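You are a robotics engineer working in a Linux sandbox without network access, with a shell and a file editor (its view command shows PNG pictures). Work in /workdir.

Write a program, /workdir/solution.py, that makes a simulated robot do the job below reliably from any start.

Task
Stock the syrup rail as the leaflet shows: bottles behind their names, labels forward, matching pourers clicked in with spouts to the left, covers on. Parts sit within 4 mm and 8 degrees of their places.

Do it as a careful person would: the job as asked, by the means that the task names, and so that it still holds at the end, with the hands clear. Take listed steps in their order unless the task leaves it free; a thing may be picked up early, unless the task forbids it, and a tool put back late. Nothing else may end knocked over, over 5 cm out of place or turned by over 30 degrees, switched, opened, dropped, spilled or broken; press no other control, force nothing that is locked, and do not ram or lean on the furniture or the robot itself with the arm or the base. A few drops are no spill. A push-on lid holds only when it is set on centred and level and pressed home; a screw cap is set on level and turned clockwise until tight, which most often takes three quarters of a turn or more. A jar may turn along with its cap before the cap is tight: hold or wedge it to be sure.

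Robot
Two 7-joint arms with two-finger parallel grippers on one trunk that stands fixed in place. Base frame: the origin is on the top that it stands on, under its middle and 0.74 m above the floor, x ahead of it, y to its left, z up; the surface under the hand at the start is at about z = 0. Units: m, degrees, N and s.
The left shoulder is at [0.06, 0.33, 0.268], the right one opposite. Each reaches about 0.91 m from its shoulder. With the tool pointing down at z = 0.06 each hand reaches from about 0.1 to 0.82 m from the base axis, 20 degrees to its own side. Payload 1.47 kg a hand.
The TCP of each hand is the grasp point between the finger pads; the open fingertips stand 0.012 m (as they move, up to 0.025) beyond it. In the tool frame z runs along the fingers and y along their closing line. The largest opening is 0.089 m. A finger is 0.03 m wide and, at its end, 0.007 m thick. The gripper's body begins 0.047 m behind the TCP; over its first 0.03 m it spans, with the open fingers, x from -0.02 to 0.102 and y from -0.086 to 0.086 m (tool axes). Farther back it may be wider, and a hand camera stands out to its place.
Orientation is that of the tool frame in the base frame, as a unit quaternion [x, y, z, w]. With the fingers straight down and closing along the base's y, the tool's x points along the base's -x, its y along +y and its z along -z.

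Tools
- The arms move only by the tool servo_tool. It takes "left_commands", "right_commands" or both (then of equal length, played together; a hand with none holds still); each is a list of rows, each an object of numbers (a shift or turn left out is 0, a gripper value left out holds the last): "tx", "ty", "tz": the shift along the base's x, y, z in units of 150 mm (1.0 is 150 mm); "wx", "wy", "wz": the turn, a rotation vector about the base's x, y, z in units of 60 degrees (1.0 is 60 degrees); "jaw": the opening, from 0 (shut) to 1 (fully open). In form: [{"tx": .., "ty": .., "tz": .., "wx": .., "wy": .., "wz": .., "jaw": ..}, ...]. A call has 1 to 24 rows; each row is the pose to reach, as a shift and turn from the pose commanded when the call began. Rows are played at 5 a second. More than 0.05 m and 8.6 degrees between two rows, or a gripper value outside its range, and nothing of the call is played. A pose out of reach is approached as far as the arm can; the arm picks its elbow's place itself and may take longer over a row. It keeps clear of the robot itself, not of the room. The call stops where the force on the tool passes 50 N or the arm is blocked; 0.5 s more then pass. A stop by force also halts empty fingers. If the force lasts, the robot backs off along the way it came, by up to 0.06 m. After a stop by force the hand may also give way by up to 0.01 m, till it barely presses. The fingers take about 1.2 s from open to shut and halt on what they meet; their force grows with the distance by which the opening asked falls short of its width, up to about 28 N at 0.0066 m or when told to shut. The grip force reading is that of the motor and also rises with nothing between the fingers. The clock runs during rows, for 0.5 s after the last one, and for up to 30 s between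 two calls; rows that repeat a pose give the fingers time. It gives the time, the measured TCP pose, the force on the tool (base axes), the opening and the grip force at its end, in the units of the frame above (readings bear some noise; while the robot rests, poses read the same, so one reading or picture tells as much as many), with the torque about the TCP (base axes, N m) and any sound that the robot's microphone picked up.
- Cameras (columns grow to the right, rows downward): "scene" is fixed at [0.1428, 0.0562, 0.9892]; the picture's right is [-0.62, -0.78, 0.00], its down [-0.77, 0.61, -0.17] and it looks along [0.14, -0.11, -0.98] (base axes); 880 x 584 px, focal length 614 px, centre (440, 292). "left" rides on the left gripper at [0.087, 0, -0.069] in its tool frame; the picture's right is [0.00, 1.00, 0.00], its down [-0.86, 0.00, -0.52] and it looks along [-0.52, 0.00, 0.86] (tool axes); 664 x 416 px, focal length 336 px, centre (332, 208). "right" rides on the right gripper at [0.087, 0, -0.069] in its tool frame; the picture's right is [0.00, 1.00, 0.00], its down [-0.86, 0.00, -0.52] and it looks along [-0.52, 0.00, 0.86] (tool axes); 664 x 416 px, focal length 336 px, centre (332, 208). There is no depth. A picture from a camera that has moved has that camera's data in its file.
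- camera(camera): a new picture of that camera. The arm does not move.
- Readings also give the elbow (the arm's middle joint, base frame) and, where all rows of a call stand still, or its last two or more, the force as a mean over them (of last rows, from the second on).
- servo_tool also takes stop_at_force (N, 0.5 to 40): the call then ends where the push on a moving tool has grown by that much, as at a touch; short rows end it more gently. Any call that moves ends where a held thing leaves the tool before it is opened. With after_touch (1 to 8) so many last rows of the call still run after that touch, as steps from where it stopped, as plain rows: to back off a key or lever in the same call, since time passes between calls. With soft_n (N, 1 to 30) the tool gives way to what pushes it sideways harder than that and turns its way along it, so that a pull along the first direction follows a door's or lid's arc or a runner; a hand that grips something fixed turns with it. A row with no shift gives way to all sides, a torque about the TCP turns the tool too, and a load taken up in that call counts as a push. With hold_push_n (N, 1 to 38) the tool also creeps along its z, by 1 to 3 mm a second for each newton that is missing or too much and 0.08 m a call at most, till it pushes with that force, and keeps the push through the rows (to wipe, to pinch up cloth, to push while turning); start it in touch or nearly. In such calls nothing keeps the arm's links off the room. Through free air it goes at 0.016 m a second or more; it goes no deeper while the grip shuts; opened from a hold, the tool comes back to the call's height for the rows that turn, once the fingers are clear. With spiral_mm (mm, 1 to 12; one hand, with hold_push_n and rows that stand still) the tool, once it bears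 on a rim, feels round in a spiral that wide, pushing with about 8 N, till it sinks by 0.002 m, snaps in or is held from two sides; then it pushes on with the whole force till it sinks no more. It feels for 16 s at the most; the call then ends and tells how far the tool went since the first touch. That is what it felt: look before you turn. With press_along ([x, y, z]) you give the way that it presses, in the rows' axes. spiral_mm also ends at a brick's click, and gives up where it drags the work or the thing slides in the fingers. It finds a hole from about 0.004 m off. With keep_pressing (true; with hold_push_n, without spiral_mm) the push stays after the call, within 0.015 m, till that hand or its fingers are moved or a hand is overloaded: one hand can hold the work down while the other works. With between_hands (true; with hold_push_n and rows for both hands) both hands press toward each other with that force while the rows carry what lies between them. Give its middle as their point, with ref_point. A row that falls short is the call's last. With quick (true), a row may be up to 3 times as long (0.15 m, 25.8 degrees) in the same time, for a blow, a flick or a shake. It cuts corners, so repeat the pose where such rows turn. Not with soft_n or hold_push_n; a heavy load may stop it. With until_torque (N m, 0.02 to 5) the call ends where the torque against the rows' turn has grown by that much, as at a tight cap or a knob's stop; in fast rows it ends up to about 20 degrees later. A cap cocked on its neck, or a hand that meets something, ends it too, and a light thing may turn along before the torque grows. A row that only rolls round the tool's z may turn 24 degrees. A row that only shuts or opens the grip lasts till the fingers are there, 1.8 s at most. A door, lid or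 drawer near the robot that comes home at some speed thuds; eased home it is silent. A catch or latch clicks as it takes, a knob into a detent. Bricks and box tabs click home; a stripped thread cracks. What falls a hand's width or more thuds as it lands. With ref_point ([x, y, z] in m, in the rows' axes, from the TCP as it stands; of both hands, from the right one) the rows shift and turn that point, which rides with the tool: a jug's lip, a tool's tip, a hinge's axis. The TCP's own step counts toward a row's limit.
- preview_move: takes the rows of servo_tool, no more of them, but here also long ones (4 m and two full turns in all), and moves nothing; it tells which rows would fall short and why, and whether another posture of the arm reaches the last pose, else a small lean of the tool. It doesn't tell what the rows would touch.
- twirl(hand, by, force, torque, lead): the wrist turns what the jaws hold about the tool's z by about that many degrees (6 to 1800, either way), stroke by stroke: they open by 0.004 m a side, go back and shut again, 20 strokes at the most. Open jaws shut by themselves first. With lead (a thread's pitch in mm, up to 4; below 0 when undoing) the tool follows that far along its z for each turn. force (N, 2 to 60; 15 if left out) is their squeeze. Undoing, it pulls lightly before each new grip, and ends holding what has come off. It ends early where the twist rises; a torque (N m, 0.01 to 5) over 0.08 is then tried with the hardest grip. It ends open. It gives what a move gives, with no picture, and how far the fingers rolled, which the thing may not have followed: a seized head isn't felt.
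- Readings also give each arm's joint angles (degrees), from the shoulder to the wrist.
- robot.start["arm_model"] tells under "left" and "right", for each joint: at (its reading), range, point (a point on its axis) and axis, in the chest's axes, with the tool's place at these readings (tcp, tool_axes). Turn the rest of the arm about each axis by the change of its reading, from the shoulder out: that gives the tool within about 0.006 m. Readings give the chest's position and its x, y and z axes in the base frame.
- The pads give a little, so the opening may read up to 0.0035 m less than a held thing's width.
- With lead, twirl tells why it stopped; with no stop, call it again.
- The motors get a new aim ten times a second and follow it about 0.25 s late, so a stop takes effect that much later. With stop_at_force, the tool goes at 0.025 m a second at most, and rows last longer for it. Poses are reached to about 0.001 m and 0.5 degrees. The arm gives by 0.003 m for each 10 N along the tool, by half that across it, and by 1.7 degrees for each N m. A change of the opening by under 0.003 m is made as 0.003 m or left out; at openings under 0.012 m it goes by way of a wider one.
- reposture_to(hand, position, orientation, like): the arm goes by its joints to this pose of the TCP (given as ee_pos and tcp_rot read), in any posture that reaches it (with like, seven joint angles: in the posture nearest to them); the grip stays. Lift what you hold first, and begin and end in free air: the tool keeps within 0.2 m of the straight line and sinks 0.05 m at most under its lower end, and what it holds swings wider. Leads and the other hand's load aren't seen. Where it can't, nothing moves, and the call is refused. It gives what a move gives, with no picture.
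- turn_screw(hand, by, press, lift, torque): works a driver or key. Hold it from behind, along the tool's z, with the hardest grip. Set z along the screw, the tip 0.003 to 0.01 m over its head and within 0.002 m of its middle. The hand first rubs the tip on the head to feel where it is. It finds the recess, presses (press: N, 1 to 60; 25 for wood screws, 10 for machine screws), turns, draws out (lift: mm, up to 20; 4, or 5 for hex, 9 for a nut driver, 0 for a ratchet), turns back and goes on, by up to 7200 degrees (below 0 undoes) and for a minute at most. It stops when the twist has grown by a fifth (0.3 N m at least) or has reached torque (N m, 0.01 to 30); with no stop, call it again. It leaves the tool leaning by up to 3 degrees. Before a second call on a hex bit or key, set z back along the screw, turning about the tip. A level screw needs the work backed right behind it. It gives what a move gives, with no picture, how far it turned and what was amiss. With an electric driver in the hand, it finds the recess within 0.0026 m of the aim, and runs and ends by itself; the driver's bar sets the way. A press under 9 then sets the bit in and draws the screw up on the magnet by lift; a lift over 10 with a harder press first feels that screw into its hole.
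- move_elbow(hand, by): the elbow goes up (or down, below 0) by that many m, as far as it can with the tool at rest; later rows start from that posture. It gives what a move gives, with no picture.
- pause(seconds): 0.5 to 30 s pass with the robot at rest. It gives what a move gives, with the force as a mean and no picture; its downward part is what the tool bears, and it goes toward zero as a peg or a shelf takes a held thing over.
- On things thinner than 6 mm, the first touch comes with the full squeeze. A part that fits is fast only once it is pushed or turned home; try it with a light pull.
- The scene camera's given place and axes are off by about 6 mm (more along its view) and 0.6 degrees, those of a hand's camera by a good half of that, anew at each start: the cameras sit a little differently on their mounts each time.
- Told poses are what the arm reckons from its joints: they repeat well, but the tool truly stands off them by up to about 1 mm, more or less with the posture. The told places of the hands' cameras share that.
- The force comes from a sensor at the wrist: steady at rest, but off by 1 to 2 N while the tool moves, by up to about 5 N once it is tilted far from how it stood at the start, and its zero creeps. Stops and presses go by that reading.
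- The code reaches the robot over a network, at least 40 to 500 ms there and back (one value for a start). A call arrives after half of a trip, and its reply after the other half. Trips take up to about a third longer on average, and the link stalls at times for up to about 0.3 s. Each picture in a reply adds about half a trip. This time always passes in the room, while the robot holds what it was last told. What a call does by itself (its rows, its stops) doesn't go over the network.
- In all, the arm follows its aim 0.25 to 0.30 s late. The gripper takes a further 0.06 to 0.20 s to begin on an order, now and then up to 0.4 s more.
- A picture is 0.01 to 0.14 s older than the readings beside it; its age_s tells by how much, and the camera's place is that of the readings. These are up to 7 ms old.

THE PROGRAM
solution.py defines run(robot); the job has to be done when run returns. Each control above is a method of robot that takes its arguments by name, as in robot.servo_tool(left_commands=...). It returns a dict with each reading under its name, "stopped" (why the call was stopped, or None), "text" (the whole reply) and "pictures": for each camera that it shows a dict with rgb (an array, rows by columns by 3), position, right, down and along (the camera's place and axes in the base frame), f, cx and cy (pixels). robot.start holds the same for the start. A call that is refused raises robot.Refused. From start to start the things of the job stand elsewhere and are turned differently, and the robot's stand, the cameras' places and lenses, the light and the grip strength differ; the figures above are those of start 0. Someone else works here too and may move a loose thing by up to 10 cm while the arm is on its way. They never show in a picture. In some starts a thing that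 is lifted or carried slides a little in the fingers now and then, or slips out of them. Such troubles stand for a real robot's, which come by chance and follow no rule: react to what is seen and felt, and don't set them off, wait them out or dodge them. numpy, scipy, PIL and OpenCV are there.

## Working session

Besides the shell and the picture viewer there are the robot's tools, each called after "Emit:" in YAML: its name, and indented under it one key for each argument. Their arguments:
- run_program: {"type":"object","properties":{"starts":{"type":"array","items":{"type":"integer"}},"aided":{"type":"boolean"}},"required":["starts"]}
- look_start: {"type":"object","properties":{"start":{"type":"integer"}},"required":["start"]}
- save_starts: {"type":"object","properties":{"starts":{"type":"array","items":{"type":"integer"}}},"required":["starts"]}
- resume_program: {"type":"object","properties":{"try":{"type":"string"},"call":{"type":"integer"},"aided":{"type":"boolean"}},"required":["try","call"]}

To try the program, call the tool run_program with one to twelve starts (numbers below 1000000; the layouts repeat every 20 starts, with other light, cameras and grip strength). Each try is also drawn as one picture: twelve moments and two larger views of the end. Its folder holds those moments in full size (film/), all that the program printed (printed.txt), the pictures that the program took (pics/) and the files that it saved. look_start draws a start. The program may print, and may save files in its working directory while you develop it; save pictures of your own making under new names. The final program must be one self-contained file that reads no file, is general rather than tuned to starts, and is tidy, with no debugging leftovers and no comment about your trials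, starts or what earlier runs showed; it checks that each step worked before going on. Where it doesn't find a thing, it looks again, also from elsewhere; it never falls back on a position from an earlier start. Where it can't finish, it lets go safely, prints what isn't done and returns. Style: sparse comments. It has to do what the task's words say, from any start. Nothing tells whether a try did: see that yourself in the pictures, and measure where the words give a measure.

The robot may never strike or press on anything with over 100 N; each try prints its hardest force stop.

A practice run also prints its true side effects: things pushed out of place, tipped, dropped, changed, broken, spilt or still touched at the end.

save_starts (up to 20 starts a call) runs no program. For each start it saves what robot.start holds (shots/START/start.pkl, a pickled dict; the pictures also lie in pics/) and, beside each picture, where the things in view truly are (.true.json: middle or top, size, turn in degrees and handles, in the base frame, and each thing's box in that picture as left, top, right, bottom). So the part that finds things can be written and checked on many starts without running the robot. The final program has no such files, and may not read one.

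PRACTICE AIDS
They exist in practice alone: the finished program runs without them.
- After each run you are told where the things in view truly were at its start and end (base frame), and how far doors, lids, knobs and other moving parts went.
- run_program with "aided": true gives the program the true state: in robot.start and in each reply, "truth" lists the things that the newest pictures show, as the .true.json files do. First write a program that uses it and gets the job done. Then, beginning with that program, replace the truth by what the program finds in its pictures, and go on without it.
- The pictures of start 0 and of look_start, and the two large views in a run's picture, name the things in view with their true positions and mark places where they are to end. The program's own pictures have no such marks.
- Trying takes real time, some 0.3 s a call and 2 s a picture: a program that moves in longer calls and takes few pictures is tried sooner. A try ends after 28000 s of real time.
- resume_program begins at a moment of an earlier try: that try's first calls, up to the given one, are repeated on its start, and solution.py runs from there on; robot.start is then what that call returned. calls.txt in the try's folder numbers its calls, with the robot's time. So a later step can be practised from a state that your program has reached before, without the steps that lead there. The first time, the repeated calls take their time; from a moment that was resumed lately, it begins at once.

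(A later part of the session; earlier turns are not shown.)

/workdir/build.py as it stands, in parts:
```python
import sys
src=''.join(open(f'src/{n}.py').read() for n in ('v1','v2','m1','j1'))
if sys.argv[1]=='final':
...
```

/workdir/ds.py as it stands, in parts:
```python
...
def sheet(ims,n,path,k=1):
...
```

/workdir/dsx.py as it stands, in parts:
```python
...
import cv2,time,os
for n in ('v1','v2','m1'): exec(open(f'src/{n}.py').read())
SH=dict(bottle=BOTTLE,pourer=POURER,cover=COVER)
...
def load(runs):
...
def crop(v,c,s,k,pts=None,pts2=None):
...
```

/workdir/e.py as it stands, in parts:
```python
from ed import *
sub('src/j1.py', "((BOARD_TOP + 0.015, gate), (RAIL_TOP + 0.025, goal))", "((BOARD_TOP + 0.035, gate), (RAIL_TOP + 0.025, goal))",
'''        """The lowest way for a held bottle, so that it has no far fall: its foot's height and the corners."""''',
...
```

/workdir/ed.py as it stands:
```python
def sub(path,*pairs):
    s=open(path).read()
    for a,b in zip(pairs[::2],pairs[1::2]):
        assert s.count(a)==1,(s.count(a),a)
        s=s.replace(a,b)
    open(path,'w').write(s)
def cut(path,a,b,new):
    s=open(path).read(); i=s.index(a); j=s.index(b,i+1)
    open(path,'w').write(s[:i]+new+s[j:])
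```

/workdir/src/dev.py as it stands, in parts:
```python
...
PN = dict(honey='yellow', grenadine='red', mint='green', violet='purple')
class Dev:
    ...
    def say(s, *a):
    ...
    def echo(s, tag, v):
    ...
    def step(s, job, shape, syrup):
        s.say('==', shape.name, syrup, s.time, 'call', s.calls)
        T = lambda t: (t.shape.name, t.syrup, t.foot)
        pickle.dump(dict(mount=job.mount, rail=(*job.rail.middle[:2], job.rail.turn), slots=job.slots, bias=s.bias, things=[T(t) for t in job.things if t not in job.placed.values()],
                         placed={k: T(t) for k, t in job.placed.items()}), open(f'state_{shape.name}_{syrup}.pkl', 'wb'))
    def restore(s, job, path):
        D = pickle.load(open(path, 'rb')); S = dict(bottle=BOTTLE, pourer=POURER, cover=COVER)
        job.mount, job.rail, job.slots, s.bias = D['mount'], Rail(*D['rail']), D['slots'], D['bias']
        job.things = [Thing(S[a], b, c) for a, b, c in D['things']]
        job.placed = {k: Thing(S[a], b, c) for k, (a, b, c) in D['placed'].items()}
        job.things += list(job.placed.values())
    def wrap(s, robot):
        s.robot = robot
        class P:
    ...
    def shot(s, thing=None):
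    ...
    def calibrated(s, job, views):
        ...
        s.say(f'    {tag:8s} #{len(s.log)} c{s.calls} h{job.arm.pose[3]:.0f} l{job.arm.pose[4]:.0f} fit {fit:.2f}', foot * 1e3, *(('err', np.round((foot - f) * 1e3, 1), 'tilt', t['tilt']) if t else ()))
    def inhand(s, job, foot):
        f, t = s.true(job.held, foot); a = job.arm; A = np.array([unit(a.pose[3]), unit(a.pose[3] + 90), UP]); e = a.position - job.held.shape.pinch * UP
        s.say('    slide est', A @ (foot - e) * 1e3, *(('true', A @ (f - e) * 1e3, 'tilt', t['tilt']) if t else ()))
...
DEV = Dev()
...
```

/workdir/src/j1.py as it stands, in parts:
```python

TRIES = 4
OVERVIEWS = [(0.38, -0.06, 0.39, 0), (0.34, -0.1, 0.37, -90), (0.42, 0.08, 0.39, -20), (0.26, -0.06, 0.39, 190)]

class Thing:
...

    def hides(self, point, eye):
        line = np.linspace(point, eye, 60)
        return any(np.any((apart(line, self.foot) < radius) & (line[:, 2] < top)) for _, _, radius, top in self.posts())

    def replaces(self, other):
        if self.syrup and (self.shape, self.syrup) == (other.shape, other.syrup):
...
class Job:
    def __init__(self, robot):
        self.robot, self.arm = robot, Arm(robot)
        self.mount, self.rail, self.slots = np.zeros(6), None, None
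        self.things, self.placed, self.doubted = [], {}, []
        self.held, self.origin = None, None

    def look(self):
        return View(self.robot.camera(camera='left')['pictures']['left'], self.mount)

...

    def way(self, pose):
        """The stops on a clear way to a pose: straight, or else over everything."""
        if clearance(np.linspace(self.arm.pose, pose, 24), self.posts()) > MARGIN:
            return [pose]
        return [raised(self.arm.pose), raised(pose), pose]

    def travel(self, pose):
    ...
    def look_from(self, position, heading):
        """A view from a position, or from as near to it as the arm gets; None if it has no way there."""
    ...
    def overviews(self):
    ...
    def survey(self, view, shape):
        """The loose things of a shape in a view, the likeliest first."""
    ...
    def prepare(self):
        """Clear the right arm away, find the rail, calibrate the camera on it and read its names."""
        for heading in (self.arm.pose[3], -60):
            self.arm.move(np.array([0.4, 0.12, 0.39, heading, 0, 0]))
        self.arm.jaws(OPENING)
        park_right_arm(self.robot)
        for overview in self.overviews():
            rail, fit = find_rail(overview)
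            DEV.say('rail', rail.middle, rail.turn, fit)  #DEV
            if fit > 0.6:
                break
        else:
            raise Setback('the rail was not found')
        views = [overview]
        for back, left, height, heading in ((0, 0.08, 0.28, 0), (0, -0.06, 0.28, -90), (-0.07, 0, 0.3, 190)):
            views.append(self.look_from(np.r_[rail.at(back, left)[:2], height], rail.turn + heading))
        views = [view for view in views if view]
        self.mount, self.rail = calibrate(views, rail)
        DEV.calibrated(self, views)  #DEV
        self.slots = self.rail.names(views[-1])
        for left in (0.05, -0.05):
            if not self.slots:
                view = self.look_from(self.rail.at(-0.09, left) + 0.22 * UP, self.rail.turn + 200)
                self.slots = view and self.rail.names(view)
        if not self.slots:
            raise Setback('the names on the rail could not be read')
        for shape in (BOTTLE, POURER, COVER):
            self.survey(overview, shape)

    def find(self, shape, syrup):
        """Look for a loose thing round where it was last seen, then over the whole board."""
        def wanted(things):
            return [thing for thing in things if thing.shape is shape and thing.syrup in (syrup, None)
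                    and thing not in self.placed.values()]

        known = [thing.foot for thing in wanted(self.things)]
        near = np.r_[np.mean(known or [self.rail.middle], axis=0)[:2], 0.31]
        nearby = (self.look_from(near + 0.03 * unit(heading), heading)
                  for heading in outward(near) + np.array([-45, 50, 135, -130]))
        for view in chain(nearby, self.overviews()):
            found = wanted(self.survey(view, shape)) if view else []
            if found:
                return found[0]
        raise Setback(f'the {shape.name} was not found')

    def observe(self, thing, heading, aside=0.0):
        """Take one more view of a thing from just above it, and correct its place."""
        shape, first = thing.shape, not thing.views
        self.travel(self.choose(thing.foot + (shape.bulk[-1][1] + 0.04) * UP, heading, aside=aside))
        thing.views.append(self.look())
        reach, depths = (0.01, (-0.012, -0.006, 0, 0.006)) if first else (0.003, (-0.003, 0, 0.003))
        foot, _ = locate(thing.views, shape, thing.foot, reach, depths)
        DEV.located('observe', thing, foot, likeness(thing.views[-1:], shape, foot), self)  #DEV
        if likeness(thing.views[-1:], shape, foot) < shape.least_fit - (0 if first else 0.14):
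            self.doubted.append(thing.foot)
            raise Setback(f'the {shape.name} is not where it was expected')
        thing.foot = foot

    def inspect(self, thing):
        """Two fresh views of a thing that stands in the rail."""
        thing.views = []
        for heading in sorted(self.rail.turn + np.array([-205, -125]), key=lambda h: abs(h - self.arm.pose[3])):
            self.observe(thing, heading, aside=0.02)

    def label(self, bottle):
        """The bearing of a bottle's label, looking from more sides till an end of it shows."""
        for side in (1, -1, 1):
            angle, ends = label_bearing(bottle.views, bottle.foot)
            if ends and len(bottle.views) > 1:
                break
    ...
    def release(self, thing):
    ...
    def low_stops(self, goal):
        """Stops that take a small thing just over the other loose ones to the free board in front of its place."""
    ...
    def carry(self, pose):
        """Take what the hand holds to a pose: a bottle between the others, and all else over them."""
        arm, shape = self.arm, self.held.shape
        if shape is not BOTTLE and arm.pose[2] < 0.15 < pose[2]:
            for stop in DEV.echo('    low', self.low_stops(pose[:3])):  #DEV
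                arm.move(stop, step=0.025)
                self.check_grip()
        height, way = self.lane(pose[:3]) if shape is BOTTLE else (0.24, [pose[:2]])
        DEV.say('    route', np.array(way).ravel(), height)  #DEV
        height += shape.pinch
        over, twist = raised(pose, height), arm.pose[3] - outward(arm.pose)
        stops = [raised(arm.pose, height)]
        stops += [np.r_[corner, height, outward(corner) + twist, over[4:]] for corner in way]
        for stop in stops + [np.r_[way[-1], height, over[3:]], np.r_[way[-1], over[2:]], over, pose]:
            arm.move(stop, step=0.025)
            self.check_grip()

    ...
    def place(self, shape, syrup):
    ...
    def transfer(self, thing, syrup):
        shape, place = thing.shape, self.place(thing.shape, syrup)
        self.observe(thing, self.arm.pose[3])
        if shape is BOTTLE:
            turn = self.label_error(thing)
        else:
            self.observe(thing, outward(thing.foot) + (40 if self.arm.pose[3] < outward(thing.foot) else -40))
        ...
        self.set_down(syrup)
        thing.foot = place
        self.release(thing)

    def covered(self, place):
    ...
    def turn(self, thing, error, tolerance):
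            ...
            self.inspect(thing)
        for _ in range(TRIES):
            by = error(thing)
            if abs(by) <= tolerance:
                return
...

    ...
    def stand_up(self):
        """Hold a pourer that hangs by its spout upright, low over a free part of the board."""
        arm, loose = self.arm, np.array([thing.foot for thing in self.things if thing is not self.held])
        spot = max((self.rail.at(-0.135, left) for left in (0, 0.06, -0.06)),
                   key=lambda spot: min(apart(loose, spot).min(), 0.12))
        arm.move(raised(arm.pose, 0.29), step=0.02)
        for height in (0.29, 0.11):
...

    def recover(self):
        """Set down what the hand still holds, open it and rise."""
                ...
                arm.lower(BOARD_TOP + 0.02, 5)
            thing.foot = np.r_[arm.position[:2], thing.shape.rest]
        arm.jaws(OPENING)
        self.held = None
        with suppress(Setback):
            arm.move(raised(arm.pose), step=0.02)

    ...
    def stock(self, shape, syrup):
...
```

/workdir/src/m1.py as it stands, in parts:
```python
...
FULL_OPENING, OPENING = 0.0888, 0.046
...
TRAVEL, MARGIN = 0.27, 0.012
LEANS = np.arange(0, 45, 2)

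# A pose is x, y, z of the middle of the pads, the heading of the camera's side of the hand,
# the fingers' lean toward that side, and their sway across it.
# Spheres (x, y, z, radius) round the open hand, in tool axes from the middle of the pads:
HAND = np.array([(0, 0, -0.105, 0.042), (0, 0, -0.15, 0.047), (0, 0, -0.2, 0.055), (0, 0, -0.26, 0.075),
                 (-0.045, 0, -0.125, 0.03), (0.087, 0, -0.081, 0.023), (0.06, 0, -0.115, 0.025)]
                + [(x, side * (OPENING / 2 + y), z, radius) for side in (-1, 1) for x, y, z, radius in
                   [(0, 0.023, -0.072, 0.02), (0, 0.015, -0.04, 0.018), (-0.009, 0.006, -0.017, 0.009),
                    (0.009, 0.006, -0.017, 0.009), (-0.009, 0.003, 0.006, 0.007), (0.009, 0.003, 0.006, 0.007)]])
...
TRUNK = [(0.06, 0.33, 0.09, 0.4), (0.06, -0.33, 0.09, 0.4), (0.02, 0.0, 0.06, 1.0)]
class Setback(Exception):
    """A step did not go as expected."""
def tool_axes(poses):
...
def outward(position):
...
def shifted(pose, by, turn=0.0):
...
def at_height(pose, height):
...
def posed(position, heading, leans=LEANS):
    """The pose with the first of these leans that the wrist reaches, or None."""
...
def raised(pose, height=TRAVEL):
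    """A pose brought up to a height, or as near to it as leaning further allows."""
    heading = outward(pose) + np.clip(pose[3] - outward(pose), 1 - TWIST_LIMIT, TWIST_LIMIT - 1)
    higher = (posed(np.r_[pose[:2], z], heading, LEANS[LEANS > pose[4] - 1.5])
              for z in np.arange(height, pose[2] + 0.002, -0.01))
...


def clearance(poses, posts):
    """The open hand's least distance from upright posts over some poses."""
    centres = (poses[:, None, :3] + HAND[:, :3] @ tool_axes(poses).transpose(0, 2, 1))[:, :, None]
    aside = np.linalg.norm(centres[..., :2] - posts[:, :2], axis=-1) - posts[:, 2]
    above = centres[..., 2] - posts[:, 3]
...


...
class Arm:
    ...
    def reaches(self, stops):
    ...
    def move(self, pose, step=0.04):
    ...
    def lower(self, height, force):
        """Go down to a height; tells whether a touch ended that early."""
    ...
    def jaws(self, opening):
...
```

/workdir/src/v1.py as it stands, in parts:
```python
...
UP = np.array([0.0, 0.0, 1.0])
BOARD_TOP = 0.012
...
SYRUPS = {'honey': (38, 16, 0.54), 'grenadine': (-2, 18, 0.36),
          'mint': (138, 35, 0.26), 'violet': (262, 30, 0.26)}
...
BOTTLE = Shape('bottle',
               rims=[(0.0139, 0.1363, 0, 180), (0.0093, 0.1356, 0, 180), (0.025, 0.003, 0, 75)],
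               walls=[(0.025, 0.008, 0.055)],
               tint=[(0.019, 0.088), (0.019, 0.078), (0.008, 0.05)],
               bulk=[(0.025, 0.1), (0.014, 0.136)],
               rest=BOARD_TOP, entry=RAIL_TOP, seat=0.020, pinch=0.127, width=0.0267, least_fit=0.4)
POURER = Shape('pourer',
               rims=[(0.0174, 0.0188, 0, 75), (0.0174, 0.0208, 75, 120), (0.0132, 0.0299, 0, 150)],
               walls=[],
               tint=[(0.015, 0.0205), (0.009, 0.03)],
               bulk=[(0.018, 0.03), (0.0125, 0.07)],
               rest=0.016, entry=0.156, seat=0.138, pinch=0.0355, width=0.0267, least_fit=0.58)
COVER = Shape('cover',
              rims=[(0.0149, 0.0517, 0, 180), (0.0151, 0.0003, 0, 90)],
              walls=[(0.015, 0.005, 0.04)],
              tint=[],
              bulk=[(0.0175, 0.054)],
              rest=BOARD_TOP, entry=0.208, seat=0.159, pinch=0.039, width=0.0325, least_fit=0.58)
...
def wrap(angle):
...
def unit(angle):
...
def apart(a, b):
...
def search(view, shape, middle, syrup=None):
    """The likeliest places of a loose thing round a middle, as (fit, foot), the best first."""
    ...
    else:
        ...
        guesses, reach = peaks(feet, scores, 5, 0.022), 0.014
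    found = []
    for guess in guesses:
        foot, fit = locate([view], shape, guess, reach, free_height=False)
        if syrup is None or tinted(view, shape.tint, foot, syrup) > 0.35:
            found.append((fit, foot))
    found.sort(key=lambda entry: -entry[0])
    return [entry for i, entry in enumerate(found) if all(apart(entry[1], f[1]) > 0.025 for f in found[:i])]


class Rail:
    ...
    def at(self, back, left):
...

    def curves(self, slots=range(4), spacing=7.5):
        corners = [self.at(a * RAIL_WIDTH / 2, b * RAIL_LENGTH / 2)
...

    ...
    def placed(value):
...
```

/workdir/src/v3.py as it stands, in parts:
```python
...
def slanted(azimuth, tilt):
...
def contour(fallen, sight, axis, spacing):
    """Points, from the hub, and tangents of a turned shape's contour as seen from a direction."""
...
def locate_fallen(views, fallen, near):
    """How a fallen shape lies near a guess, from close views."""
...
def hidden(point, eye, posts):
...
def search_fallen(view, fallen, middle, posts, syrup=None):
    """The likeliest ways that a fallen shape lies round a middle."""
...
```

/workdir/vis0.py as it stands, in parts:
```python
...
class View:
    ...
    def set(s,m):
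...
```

```bash
cd /workdir; cp -r src src_bak2; python3 - <<'EOF'
from ed import *
sub('build.py',"('v1','v2','m1','j1')","('v1','v2','v3','m1','j1')")
sub('dsx.py',"('v1','v2','m1')","('v1','v2','v3','m1')")
sub('src/v1.py','''    def curves(self, slots=range(4), spacing=7.5):''','''    def ground(self, points):
        """The height of the board, or of the table beside it, under points."""
        local = (points - self.at(-0.045, 0)) @ np.column_stack([self.back, self.left])
        return BOARD_TOP * np.all(abs(local) < [0.166, 0.296], axis=-1)

    def curves(self, slots=range(4), spacing=7.5):''')
sub('src/m1.py','''def clearance(poses, posts):
    """The open hand's least distance from upright posts over some poses."""
    centres = (poses[:, None, :3] + HAND[:, :3] @ tool_axes(poses).transpose(0, 2, 1))[:, :, None]
''','''def hand_centres(poses, opening):
    spread = np.sign(HAND[:, 1:2]) * [0, (opening - OPENING) / 2, 0]
    return poses[:, None, :3] + (HAND[:, :3] + spread) @ tool_axes(poses).transpose(0, 2, 1)


def clearance(poses, posts, opening=OPENING):
    """The open hand's least distance from upright posts over some poses."""
    centres = hand_centres(poses, opening)[:, :, None]
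''',
"LEANS[LEANS > pose[4] - 1.5])","LEANS[LEANS > min(pose[4], LEANS[-1]) - 1.5])",
"LEANS = np.arange(0, 45, 2)\n","LEANS, LEAST_LEAN, MOST_LEAN = np.arange(0, 45, 2), -30, 65\n",
"# Spheres (x, y, z, radius) round the open hand, in tool axes from the middle of the pads:\n","# The camera, and spheres (x, y, z, radius) round the open hand, in tool axes from the middle of the pads:\nCAMERA = (0.087, 0, -0.081)\n",
"(0.087, 0, -0.081, 0.023)","(*CAMERA, 0.023)")
sub('src/j1.py',
'''TRIES = 4
''','''TRIES, HOVER = 4, 0.15
''',
'''    def hides(self, point, eye):
        line = np.linspace(point, eye, 60)
        return any(np.any((apart(line, self.foot) < radius) & (line[:, 2] < top)) for _, _, radius, top in self.posts())

''','',
'''        self.things, self.placed, self.doubted = [], {}, []
        self.held, self.origin = None, None
''','''        self.things, self.placed, self.block = [], {}, []
        self.doubted, self.upset, self.last_seen = [], set(), None
        self.target, self.held, self.origin = None, None, None
''',
'''    def way(self, pose):
        """The stops on a clear way to a pose: straight, or else over everything."""
        if clearance(np.linspace(self.arm.pose, pose, 24), self.posts()) > MARGIN:
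            return [pose]
        return [raised(self.arm.pose), raised(pose), pose]
''','''    def way(self, pose, start=None, margin=MARGIN):
        """The stops on a clear way to a pose: straight, or else over everything."""
        start = self.arm.pose if start is None else start
        if clearance(np.linspace(start, pose, 24), self.posts()) > margin:
            return [pose]
        return [raised(start), raised(pose), pose]
''',
'''        found = []
        for syrup in [s for s in SYRUPS if (shape.name, s) not in self.placed] if shape.tint else [None]:
            hits = [(fit - 0.3 * any(apart(foot, place) < 0.01 for place in self.doubted), foot)
                    for fit, foot in search(view, shape, self.rail.middle, syrup) if fit > shape.least_fit
                    and not any(thing.hides(foot + 0.03 * UP, view.position) for thing in self.placed.values())]
            found += [(fit, Thing(shape, syrup, foot))
                      for fit, foot in sorted(hits, key=lambda hit: -hit[0])[:1 if syrup else 4]]
''','''        found, posts = [], np.array(TRUNK + [post for thing in self.placed.values() for post in thing.posts()])
        for syrup in [s for s in SYRUPS if (shape.name, s) not in self.placed] if shape.tint else [None]:
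            hits = [(fit, Thing(shape, syrup, foot)) for fit, foot in search(view, shape, self.rail.middle, syrup)
                    if fit > shape.least_fit and not hidden(foot + 0.03 * UP, view.position, posts)
                    and all(apart(foot, place) > 0.01 for place in self.doubted)]
            found += hits[:1 if syrup else 4]
''',
'''            self.survey(overview, shape)

''','''            self.survey(overview, shape)
        self.block = [(*thing.foot[:2], 0.03, 0.034) for thing in self.things if thing.shape is POURER]

''',
'''            for stop in DEV.echo('    low', self.low_stops(pose[:3])):  #DEV
''','''            for stop in self.low_stops(pose[:3]):
                DEV.say('    low', stop)  #DEV
''',
'''        shape, place = thing.shape, self.place(thing.shape, syrup)
''','''        shape, place, self.target = thing.shape, self.place(thing.shape, syrup), thing
''',
'''        thing.foot = place
        self.release(thing)
''','''        thing.foot, self.target = place, None
        self.release(thing)
''',
'''            thing.foot = np.r_[arm.position[:2], thing.shape.rest]
        arm.jaws(OPENING)
        self.held = None
''','''            self.upset.add(thing.shape.name)
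        if self.target:
            self.last_seen = arm.position if thing else self.target.foot
            self.things.remove(self.target)
        arm.jaws(OPENING)
        self.target = self.held = None
''',
'''        for _ in range(TRIES):
            try:
                return step(*arguments)''','''        for _ in range(2 * TRIES):
            try:
                return step(*arguments)''',
'''        arm, loose = self.arm, np.array([thing.foot for thing in self.things if thing is not self.held])
        spot = max((self.rail.at(-0.135, left) for left in (0, 0.06, -0.06)),
                   key=lambda spot: min(apart(loose, spot).min(), 0.12))
''','''        arm, spot = self.arm, self.bench()
''')
cut('src/j1.py','    def find(self, shape, syrup):','    def observe(self','''    def find(self, shape, syrup):
        """Look for a loose thing round where it was last seen, then over the whole board; stand it up if it lies."""
        def wanted(things):
            return [thing for thing in things if thing.shape is shape and thing.syrup in (syrup, None)
                    and thing not in self.placed.values()]

        for _ in range(2 * TRIES):
            known, studied = [thing.foot for thing in wanted(self.things)] or [self.last_seen], []
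            near = np.r_[np.mean(known, axis=0)[:2], 0.31]
            nearby = (self.look_from(near + 0.03 * unit(heading), heading)
                      for heading in outward(near) + np.array([-45, 50, 135, -130]))
            for view in filter(None, chain(nearby, self.overviews())):
                found = wanted(self.survey(view, shape))
                if found:
                    return found[0]
                lie = shape.name in self.upset and self.find_fallen(view, shape, syrup, studied)
                if lie:
                    self.right(FALLEN[shape.name], lie)
                    break
            else:
                break
        self.doubted = []
        self.upset.add(shape.name)
        raise Setback(f'the {shape.name} was not found standing')

    def find_fallen(self, view, shape, syrup, studied):
        """How a fallen thing in a view lies, or None; places in the list are not studied again."""
        fallen = FALLEN[shape.name]
        lies = search_fallen(view, fallen, self.rail.middle, self.posts(), syrup if shape.tint else None)
        DEV.say('  fallen?', [(round(lie.fit, 2), lie.hub[:2]) for lie in lies if lie.fit > .3])  #DEV
        for lie in sorted(lies, key=lambda lie: -lie.fit):
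            if lie.fit > shape.least_fit - 0.2 * bool(shape.tint) and all(apart(lie.hub, hub) > 0.02 for hub in studied):
                studied.append(lie.hub)
                views = self.close_views(lie.hub)
                lie = len(views) > 1 and locate_fallen(views, fallen, lie.hub)
                DEV.lie(shape, syrup, lie, views)  #DEV
                if lie and lie.fit > 0.45:
                    return lie
        return None

    def close_views(self, hub):
        """Two views of a place near the ground, with nothing in the way."""
        posts, views = self.posts(), []
        headings = sorted(outward(hub) + np.arange(-150, 151, 25), key=lambda heading: abs(heading - self.arm.pose[3]))
        for height, aside, heading in product((0.11, 0.17, 0.24), (0, 0.04), headings):
            pose = posed(np.r_[hub[:2], height] + aside * unit(heading), heading)
            if len(views) < 2 and pose is not None and clearance(np.linspace(pose, raised(pose), 5), posts) > MARGIN:
                eye = pose[:3] + tool_axes(pose) @ CAMERA
                if (all(apart(eye, view.position) > 0.1 for view in views)
                        and not hidden(hub, eye, posts + [0, 0, 0.008, 0.008]) and self.arm.reaches(self.way(pose))):
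                    self.travel(pose)
                    views.append(self.look())
        return views

    def bench(self):
        """The place in front of the rail with most room for the hand to swing."""
        def room(spot):
            poses = np.array([[*spot[:2], 0.035, self.rail.turn - 80, lean, 0] for lean in (LEAST_LEAN, 0, MOST_LEAN)])
            return min(clearance(poses, posts, FULL_OPENING), 0.035)

        posts = np.vstack([self.posts(), *self.block])
        return max((self.rail.at(back, left) for left in (0, 0.04, -0.04, 0.08, -0.08) for back in (-0.14, -0.12)), key=room)

    def stance(self, hub, heading, lean, opening, posts):
        """The pose that has a hub between the pads, and a cost for its lack of room; None if there is none."""
        pose = posed(hub - 0.006 * slanted(heading, 180 - lean), heading, [lean])
        if pose is None:
            return None
        centres = hand_centres(pose[None], opening)[0]
        lift = max(0.004 - (centres[:, 2] - HAND[:, 3] - self.rail.ground(centres)).min(), 0)
        pose = shifted(pose, lift * UP)
        room = clearance(np.linspace(pose, at_height(pose, HOVER), 7), posts, opening)
        return (abs(lean) + 8000 * lift + 15000 * max(0.007 - room, 0), pose) if lift < 0.007 and room > -0.003 else None

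    def handlings(self, fallen, lie):
        """Ways to take a fallen thing to the bench, as (grip, rest, opening); those that raise it most come first.

        Leaning the hand raises it. What can't be raised is laid down along the rail, where it can be.
        """
        posts, bench, options = np.vstack([self.posts(), *self.block]), self.bench(), []
        for skew, side, lean, tilt in product(fallen.skews, (1, -1), range(LEAST_LEAN, MOST_LEAN + 1, 5),
                                              {0, fallen.tilts[0], lie.tilt}):
            end, offset = lean + side * (lie.tilt - tilt), skew + 90 * (1 - side)
            opening = fallen.girth + 0.018 + 0.022 * abs(np.sin(np.radians(skew)))
            grip = (LEAST_LEAN <= end <= MOST_LEAN and (skew == 0 or tilt == lie.tilt)
                    and self.stance(lie.hub, lie.azimuth + offset, lean, opening, posts))
            sink = np.array(fallen.profile) - [0, fallen.hub]
            hub = np.r_[bench[:2], BOARD_TOP + (sink @ [np.sin(np.radians(tilt)), -np.cos(np.radians(tilt))]).max()]
            for turn in (0, 30, -30, 60, -60) if grip else ():
                rest = self.stance(hub, self.rail.turn - 80 + turn + offset, end, opening, posts)
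                if rest:
                    cost = grip[0] + rest[0] + abs(skew) + abs(turn) + 2 * tilt + 150 * (tilt == lie.tilt)
                    options.append((cost, grip[1], rest[1], opening))
        return [option[1:] for option in sorted(options, key=lambda option: option[0])]

    def right(self, fallen, lie):
        """Take a fallen thing one step toward standing."""
        arm = self.arm
        for grip, rest, opening in self.handlings(fallen, lie)[:60]:
            there = self.way(at_height(grip, HOVER))
            across = [there[-1]] + self.way(at_height(rest, HOVER), there[-1], 0.025) + [shifted(rest, 0.015 * UP)]
            if arm.reaches(there + [grip] + across + [rest]):
                break
        else:
            raise Setback('the hand has no room or reach for what has fallen')
        DEV.say('  right', _, grip, rest, round(opening, 3), len(there), len(across))  #DEV
        self.last_seen = lie.hub
        arm.jaws(opening)
        for stop in there + [at_height(grip, 0.09)]:
            arm.move(stop)
        if arm.lower(grip[2], 5) and arm.position[2] > grip[2] + 0.006:
            raise Setback('the fingers met something beside what has fallen')
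        arm.jaws(0)
        width = arm.width
        DEV.say('    gripped', width, arm.position)  #DEV
        try:
            for stop in across:
                if min(width, arm.width) < fallen.girth - 0.012:
                    raise Setback('what has fallen is not in the fingers')
                arm.move(stop, step=0.025)
        finally:
            self.last_seen = arm.position
            if arm.width > 0.002:
                arm.lower(rest[2] - 0.006, 5)
            DEV.say('    rested', arm.width, arm.position)  #DEV
            arm.jaws(max(opening, min(width + 0.016, FULL_OPENING)))
            arm.move(at_height(arm.pose, HOVER), step=0.02)
            arm.jaws(OPENING)

''')
sub('src/j1.py','''        DEV.calibrated(self, views)  #DEV
''','''        self.last_seen = self.rail.middle
        DEV.calibrated(self, views)  #DEV
''',"DEV.say('  right', _, grip","DEV.say('  right', grip")
sub('src/dev.py','''    def inhand(s''','''    def lie(s, shape, syrup, lie, views):
        if not lie: return s.say('    lie: views', len(views))
        name = {'bottle': f'small {syrup} bottle', 'pourer': f'{PN.get(syrup)} pourer', 'cover': 'dust cover'}[shape.name]
        for e in s.log[-2:]: e.update(tag='lie', shape=shape.name, syrup=syrup, foot=lie.hub, lie=tuple(lie))
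        L = [t for t in s.truth if t['name'] == name]; t = L and min(L, key=lambda t: apart(t['centre'], lie.hub))
        mid = lie.hub + slanted(lie.azimuth, lie.tilt) * (dict(pourer=.035, cover=.027, bottle=.068)[shape.name] - FALLEN[shape.name].hub)
        s.say(f'    lie #{len(s.log)} c{s.calls} fit {lie.fit:.2f}', lie.hub, 'az', round(wrap(lie.azimuth)), 'tilt', lie.tilt, *(('true', t['tilt'], 'err', (mid - s.bias - t['centre']) * 1e3) if t else ()))
    def inhand(s''',
'''        job.things += list(job.placed.values())
''','''        job.things += list(job.placed.values())
        job.last_seen, job.block = job.rail.middle, D.get('block', [])
''',"slots=job.slots, bias","slots=job.slots, block=job.block, bias")
EOF
cat > src/x_fall.py <<'EOF'


def drop(job, shape, syrup, spot, height, tilt, rng):
    thing = job.find(shape, syrup)
    job.target = thing
    job.observe(thing, job.arm.pose[3]); job.observe(thing, outward(thing.foot))
    job.grip(thing, outward(thing.foot))
    job.held, job.origin = thing, job.arm.pose
    job.arm.move(shifted(job.arm.pose, 0.025 * UP), step=0.0125)
    pose = np.r_[spot[:2], height + shape.pinch, outward(spot) + rng.uniform(-60, 60), job.arm.pose[4], 0]
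    for stop in job.way(pose, margin=0.05): job.arm.move(stop)
    job.arm.move(pose + [0, 0, 0, 0, tilt, 0])
    job.arm.jaws(OPENING); job.arm.jaws(0)
    DEV.say('DROPPED', shape.name, round(height, 2), round(tilt), 'call', DEV.calls)
    raise Setback('test drop')


def _run(robot):
    job = Job(robot)
    rng = np.random.default_rng(int(robot.start['pictures']['left']['rgb'].sum()))
    job.prepare()
    for syrup in SYRUPS:
        job.stock(BOTTLE, syrup)
    for shape, syrup in product((POURER, COVER), SYRUPS):
        DEV.step(job, shape, syrup)
        job.doubted, job.origin = [], None
        try:
            drop(job, shape, syrup, job.rail.at(rng.uniform(-.14, -.12), rng.uniform(-.12, .12)), rng.uniform(0.15, 0.24), rng.choice([0, 10, 25]), rng)
        except Setback as s:
            DEV.say('  ', s); job.recover(); DEV.shot(Thing(shape, syrup, 0))
        try:
            job.stock(shape, syrup)
        except Setback as s:
            DEV.say('FAILED', s)
            if shape is POURER: return
    job.travel(posed(np.array([0.36, 0.3, 0.33]), -60))
EOF
python3 build.py dev x_fall
```

```text
1421 lines
```

Emit:
run_program:
  starts: [241,242]
  aided: true

```text
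start 241: the program ran to its end; ended at 1590 s after 920 calls; force stops 0; side effects: none; picture: runs/028_start241/film.png
truly, at the start (base frame, m): small honey bottle middle [0.253, -0.097, 0.08], turned -50.0 degrees; dust cover middle [0.303, -0.321, 0.039], turned -123.0 degrees; small grenadine bottle middle [0.261, -0.18, 0.08], turned -115.0 degrees; dust cover middle [0.322, -0.251, 0.039], turned -90.0 degrees; small mint bottle middle [0.261, 0.07, 0.08], turned -75.0 degrees; dust cover middle [0.38, -0.315, 0.039], turned -90.0 degrees; small violet bottle middle [0.251, -0.013, 0.08], turned -140.0 degrees; dust cover middle [0.392, -0.251, 0.039], turned -90.0 degrees; yellow pourer middle [0.374, 0.18, 0.051], turned -20.0 degrees; red pourer middle [0.316, 0.18, 0.051], turned 110.0 degrees; green pourer middle [0.432, 0.18, 0.051], turned -150.0 degrees; purple pourer middle [0.258, 0.18, 0.051], turned 40.0 degrees; pourer block middle [0.345, 0.18, 0.023], turned -90.0 degrees; syrup rail middle [0.4, -0.055, 0.037], turned -90.0 degrees; syrup leaflet middle [0.625, -0.055, 0.133], turned -90.0 degrees; black prep board middle [0.355, -0.055, 0.006], turned -90.0 degrees
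truly, at the end (base frame, m): small honey bottle middle [0.4, 0.049, 0.088], turned -91.0 degrees; dust cover middle [0.303, -0.321, 0.039], turned -123.0 degrees; small grenadine bottle middle [0.399, -0.02, 0.088], turned -88.0 degrees; dust cover middle [0.322, -0.251, 0.039], turned -90.0 degrees; small mint bottle middle [0.4, -0.09, 0.088], turned -92.0 degrees; dust cover middle [0.38, -0.315, 0.039], turned -90.0 degrees; small violet bottle middle [0.401, -0.16, 0.088], turned -92.0 degrees; dust cover middle [0.392, -0.251, 0.039], turned -90.0 degrees; yellow pourer middle [0.4, 0.049, 0.173], turned -90.0 degrees; red pourer middle [0.399, -0.02, 0.173], turned -90.0 degrees; green pourer middle [0.4, -0.09, 0.173], turned -93.0 degrees; purple pourer middle [0.31, -0.103, 0.022], turned 97.0 degrees; syrup rail middle [0.4, -0.055, 0.037], turned -90.0 degrees; black prep board middle [0.355, -0.055, 0.006], turned -90.0 degrees

start 242: the program ran to its end; ended at 1040 s after 630 calls; force stops 0; side effects: none; picture: runs/028_start242/film.png
truly, at the start (base frame, m): small honey bottle middle [0.217, -0.158, 0.08], turned -123.0 degrees; small grenadine bottle middle [0.224, -0.234, 0.08], turned -99.0 degrees; dust cover middle [0.272, -0.301, 0.039], turned -90.0 degrees; small mint bottle middle [0.231, 0.023, 0.08], turned 43.0 degrees; dust cover middle [0.322, -0.382, 0.039], turned -57.0 degrees; small violet bottle middle [0.201, -0.063, 0.08], turned -140.0 degrees; dust cover middle [0.342, -0.301, 0.039], turned -90.0 degrees; yellow pourer middle [0.324, 0.13, 0.051], turned -20.0 degrees; red pourer middle [0.266, 0.13, 0.051], turned 110.0 degrees; green pourer middle [0.382, 0.13, 0.051], turned -150.0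 degrees; purple pourer middle [0.208, 0.13, 0.051], turned 40.0 degrees; syrup leaflet middle [0.575, -0.105, 0.133], turned -90.0 degrees; syrup rail middle [0.35, -0.105, 0.037], turned -90.0 degrees; pourer block middle [0.295, 0.13, 0.023], turned -90.0 degrees; black prep board middle [0.305, -0.105, 0.006], turned -90.0 degrees
truly, at the end (base frame, m): small honey bottle middle [0.35, 0.0, 0.088], turned -90.0 degrees; dust cover middle [0.259, -0.381, 0.039], turned -52.0 degrees; small grenadine bottle middle [0.35, -0.07, 0.088], turned -89.0 degrees; dust cover middle [0.272, -0.301, 0.039], turned -90.0 degrees; small mint bottle middle [0.351, -0.139, 0.088], turned -89.0 degrees; dust cover middle [0.322, -0.382, 0.039], turned -57.0 degrees; small violet bottle middle [0.351, -0.209, 0.088], turned -92.0 degrees; dust cover middle [0.342, -0.301, 0.039], turned -90.0 degrees; yellow pourer middle [0.35, 0.0, 0.173], turned -91.0 degrees; red pourer middle [0.276, -0.125, 0.022], turned 129.0 degrees; green pourer middle [0.382, 0.13, 0.051], turned -150.0 degrees; purple pourer middle [0.208, 0.13, 0.051], turned 40.0 degrees; syrup rail middle [0.35, -0.105, 0.037], turned -90.0 degrees; black prep board middle [0.305, -0.105, 0.006], turned -90.0 degrees; pourer block middle [0.295, 0.13, 0.023], turned -90.0 degrees; syrup leaflet middle [0.575, -0.105, 0.133], turned -90.0 degrees
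```

```bash
cd /workdir; for s in 241 242; do echo "#### $s"; awk '/== pourer honey/{p=1} p' runs/028_start$s/log.txt | grep -E '==|DROPPED|SHOT|lie|right|gripped|rested|SETBACK|FAILED|!|Trace|Error' | cut -c1-210 | head -90; done
```

```text
#### 241
== pourer honey 296.4 call 196
      ! 213 servo_tool ['heard: thud', 'stopped in row 10 (left hand): the held thing left the tool; the commanded pose is now the measured one']
    SHOT 215 [([0.266, 0.0, 0.047], -68.0, 0)]
== pourer honey 325.0 call 215
== pourer grenadine 405.4 call 271
      ! 290 servo_tool ['heard: thud']
DROPPED pourer 0.23 0 call 291
    SHOT 294 [([0.235, 0.067, 0.036], 23.0, 60)]
== pourer grenadine 438.3 call 294
    lie #69 c303 fit 0.48 [0.246 0.058 0.029] az 140 tilt 60 true 60 err [ 0.649 -0.95   0.5  ]
  right [  0.243   0.059   0.034 -40.     30.      0.   ] [  0.261  -0.133   0.037  70.14  -30.      0.   ] 0.052 1 5
    gripped 0.0349 [0.243 0.059 0.033]
    rested 0.0349 [ 0.262 -0.132  0.036]
== pourer mint 605.1 call 391
      ! 411 servo_tool ['heard: thud']
DROPPED pourer 0.22 10 call 412
    SHOT 415 [([0.311, -0.023, 0.022], 108.0, 116)]
== pourer mint 639.6 call 415
    lie #90 c424 fit 0.53 [ 0.299 -0.018  0.028] az -22 tilt 116 true 116 err [ 0.5    0.35  -0.576]
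  right [   0.299   -0.018    0.034 -202.       0.       0.   ] [ 0.26  -0.136  0.035 70.14   0.     0.   ] 0.052 1 3
    gripped 0.0349 [ 0.299 -0.017  0.034]
    rested 0.0349 [ 0.26  -0.135  0.034]
    lie #93 c449 fit 0.49 [ 0.262 -0.138  0.029] az -116 tilt 116 true 116 err [-0.51  -0.517  0.424]
  right [   0.26    -0.14     0.034 -116.     -25.       0.   ] [  0.26   -0.132   0.034 -79.86   31.      0.   ] 0.052 1 5
    gripped 0.0346 [ 0.26  -0.139  0.034]
      ! 459 servo_tool ['heard: thud', 'stopped in row 7 (left hand): the held thing left the tool; the commanded pose is now the measured one']
    rested 0.0013 [ 0.26  -0.132  0.15 ]
SETBACK stopped in row 7 (left hand): the held thing left the tool; the commanded pose is now the measured one width 0.0454 [  0.26   -0.132   0.15  -79.975  31.052  -0.005]
    lie #98 c475 fit 0.71 [ 0.243 -0.024  0.03 ] az 100 tilt 98 true 98 err [-0.179  0.128  0.912]
  right [  0.242  -0.023   0.036 -80.     10.      0.   ] [  0.261  -0.133   0.034  70.14  -28.      0.   ] 0.052 1 5
    gripped 0.0346 [ 0.242 -0.022  0.036]
    rested 0.0346 [ 0.261 -0.134  0.034]
    lie #101 c500 fit 0.70 [ 0.259 -0.136  0.029] az -112 tilt 60 true 60 err [ 0.234 -0.044  0.5  ]
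  right [   0.258   -0.139    0.034 -112.     -25.       0.   ] [  0.26   -0.132   0.037 -79.86   35.      0.   ] 0.052 1 5
    gripped 0.0346 [ 0.259 -0.137  0.034]
    rested 0.0346 [ 0.26  -0.132  0.036]
== pourer violet 964.5 call 590
      ! 610 servo_tool ['heard: thud']
DROPPED pourer 0.23 10 call 611
    SHOT 614 [([0.31, -0.103, 0.022], 97.0, 116)]
== pourer violet 999.1 call 614
    lie #122 c625 fit 0.39 [ 0.307 -0.089  0.03 ] az -76 tilt 131 true 116 err [-0.261  2.716 -1.841]
SETBACK the pourer was not found standing width 0.0454 [   0.26   -0.06    0.39 -170.      0.      0.  ]
    lie #134 c663 fit 0.38 [ 0.307 -0.089  0.029] az -76 tilt 131 true 116 err [-0.761  2.716 -2.841]
SETBACK the pourer was not found standing width 0.0454 [   0.26   -0.06    0.39 -170.      0.      0.  ]
    lie #146 c701 fit 0.38 [ 0.307 -0.089  0.029] az -78 tilt 131 true 116 err [-1.246  2.627 -2.841]
SETBACK the pourer was not found standing width 0.0454 [   0.26   -0.06    0.39 -170.      0.      0.  ]
    lie #158 c739 fit 0.40 [ 0.307 -0.089  0.029] az -76 tilt 131 true 116 err [-0.861  2.716 -2.841]
SETBACK the pourer was not found standing width 0.0454 [   0.26   -0.06    0.39 -170.      0.      0.  ]
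    lie #170 c777 fit 0.39 [ 0.307 -0.089  0.029] az -76 tilt 131 true 116 err [-0.861  2.716 -2.841]
SETBACK the pourer was not found standing width 0.0454 [   0.26   -0.06    0.39 -170.      0.      0.  ]
    lie #182 c815 fit 0.39 [ 0.307 -0.089  0.029] az -76 tilt 131 true 116 err [-0.861  2.716 -2.841]
SETBACK the pourer was not found standing width 0.0454 [   0.26   -0.06    0.39 -170.      0.      0.  ]
    lie #194 c853 fit 0.38 [ 0.307 -0.089  0.029] az -76 tilt 131 true 116 err [-0.661  2.716 -2.841]
SETBACK the pourer was not found standing width 0.0454 [   0.26   -0.06    0.39 -170.      0.      0.  ]
    lie #206 c891 fit 0.39 [ 0.307 -0.09   0.03 ] az -78 tilt 131 true 116 err [-1.046  1.927 -1.841]
SETBACK the pourer was not found standing width 0.0454 [   0.26   -0.06    0.39 -170.      0.      0.  ]
FAILED the pourer was not found standing
#### 242
== pourer honey 221.2 call 154
      ! 173 servo_tool ['heard: thud']
DROPPED pourer 0.22 0 call 174
    SHOT 177 [([0.282, -0.183, 0.022], -173.0, 116)]
== pourer honey 251.0 call 177
    lie #41 c186 fit 0.61 [ 0.269 -0.186  0.031] az 8 tilt 116 true 116 err [-0.349 -0.424  2.424]
  right [   0.268   -0.186    0.037 -172.      -5.       0.   ] [ 0.211 -0.185  0.034 69.997 -5.     0.   ] 0.052 1 3
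    gripped 0.0347 [ 0.268 -0.186  0.037]
    rested 0.0347 [ 0.211 -0.185  0.037]
    lie #44 c209 fit 0.73 [ 0.211 -0.186  0.03 ] az -120 tilt 131 true 116 err [-0.56   2.896 -1.841]
  right [   0.21    -0.187    0.036 -120.     -10.       0.   ] [  0.21   -0.18    0.034 -80.003  61.      0.   ] 0.052 3 5
    gripped 0.0347 [ 0.21  -0.187  0.036]
    rested 0.0347 [ 0.21  -0.181  0.034]
    lie #47 c237 fit 0.70 [ 0.212 -0.19   0.029] az -62 tilt 60 true 60 err [ 0.099 -0.07   0.5  ]
  right [  0.212  -0.191   0.035 -62.    -10.      0.   ] [  0.21   -0.181   0.036 -80.003  50.      0.   ] 0.052 1 5
    gripped 0.0344 [ 0.211 -0.19   0.035]
    rested 0.0344 [ 0.21  -0.181  0.036]
== pourer grenadine 473.5 call 308
      ! 328 servo_tool ['heard: thud']
DROPPED pourer 0.17 10 call 329
    SHOT 332 [([0.276, -0.125, 0.022], 129.0, 116)]
== pourer grenadine 504.4 call 332
    lie #65 c343 fit 0.41 [ 0.275 -0.111  0.029] az -88 tilt 131 true 116 err [-1.605  3.286 -2.841]
SETBACK the pourer was not found standing width 0.0459 [   0.26   -0.06    0.39 -170.      0.      0.  ]
    lie #77 c380 fit 0.40 [ 0.274 -0.111  0.029] az -88 tilt 131 true 116 err [-1.705  3.286 -2.841]
SETBACK the pourer was not found standing width 0.0459 [   0.26   -0.06    0.39 -170.      0.      0.  ]
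    lie #89 c417 fit 0.40 [ 0.276 -0.111  0.029] az -86 tilt 116 true 116 err [-0.06   0.551  0.424]
SETBACK the pourer was not found standing width 0.0459 [   0.26   -0.06    0.39 -170.      0.      0.  ]
    lie #101 c454 fit 0.41 [ 0.275 -0.112  0.03 ] az -86 tilt 116 true 116 err [-0.46  -0.049  1.424]
SETBACK the pourer was not found standing width 0.0459 [   0.26   -0.06    0.39 -170.      0.      0.  ]
    lie #113 c491 fit 0.40 [ 0.275 -0.111  0.029] az -88 tilt 131 true 116 err [-1.605  3.286 -2.841]
SETBACK the pourer was not found standing width 0.0459 [   0.26   -0.06    0.39 -170.      0.      0.  ]
    lie #125 c528 fit 0.39 [ 0.274 -0.111  0.029] az -88 tilt 131 true 116 err [-1.705  3.286 -2.841]
SETBACK the pourer was not found standing width 0.0459 [   0.26   -0.06    0.39 -170.      0.      0.  ]
    lie #137 c565 fit 0.38 [ 0.274 -0.111  0.029] az -88 tilt 131 true 116 err [-1.705  3.286 -2.841]
SETBACK the pourer was not found standing width 0.0459 [   0.26   -0.06    0.39 -170.      0.      0.  ]
    lie #149 c602 fit 0.39 [ 0.274 -0.111  0.028] az -88 tilt 131 true 116 err [-1.705  3.486 -3.841]
SETBACK the pourer was not found standing width 0.0459 [   0.26   -0.06    0.39 -170.      0.      0.  ]
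FAILED the pourer was not found standing
```

```bash
cd /workdir; cat > t.py <<'EOF'
from dsx import *
A=load(['028*'])
E=[e for e in A if e['tag']=='lie']
ims=[];seen=[]
for a,b in zip(E[::2],E[1::2]):
    l=Lie(*a['lie']); F=FALLEN[a['shape']]
    if any(apart(l.hub,s)<.002 for s in seen) and l.fit<.45: continue
    seen.append(l.hub)
    for e in (a,b):
        v=view(e); ims.append(crop(v,l.hub,130,2,l.hub+contour(F,v.position-l.hub,slanted(l.azimuth,l.tilt),F.girth/20)[0]))
sheet(ims,6,'v/a.png')
EOF
python3 t.py
```

```text
(no output)
```

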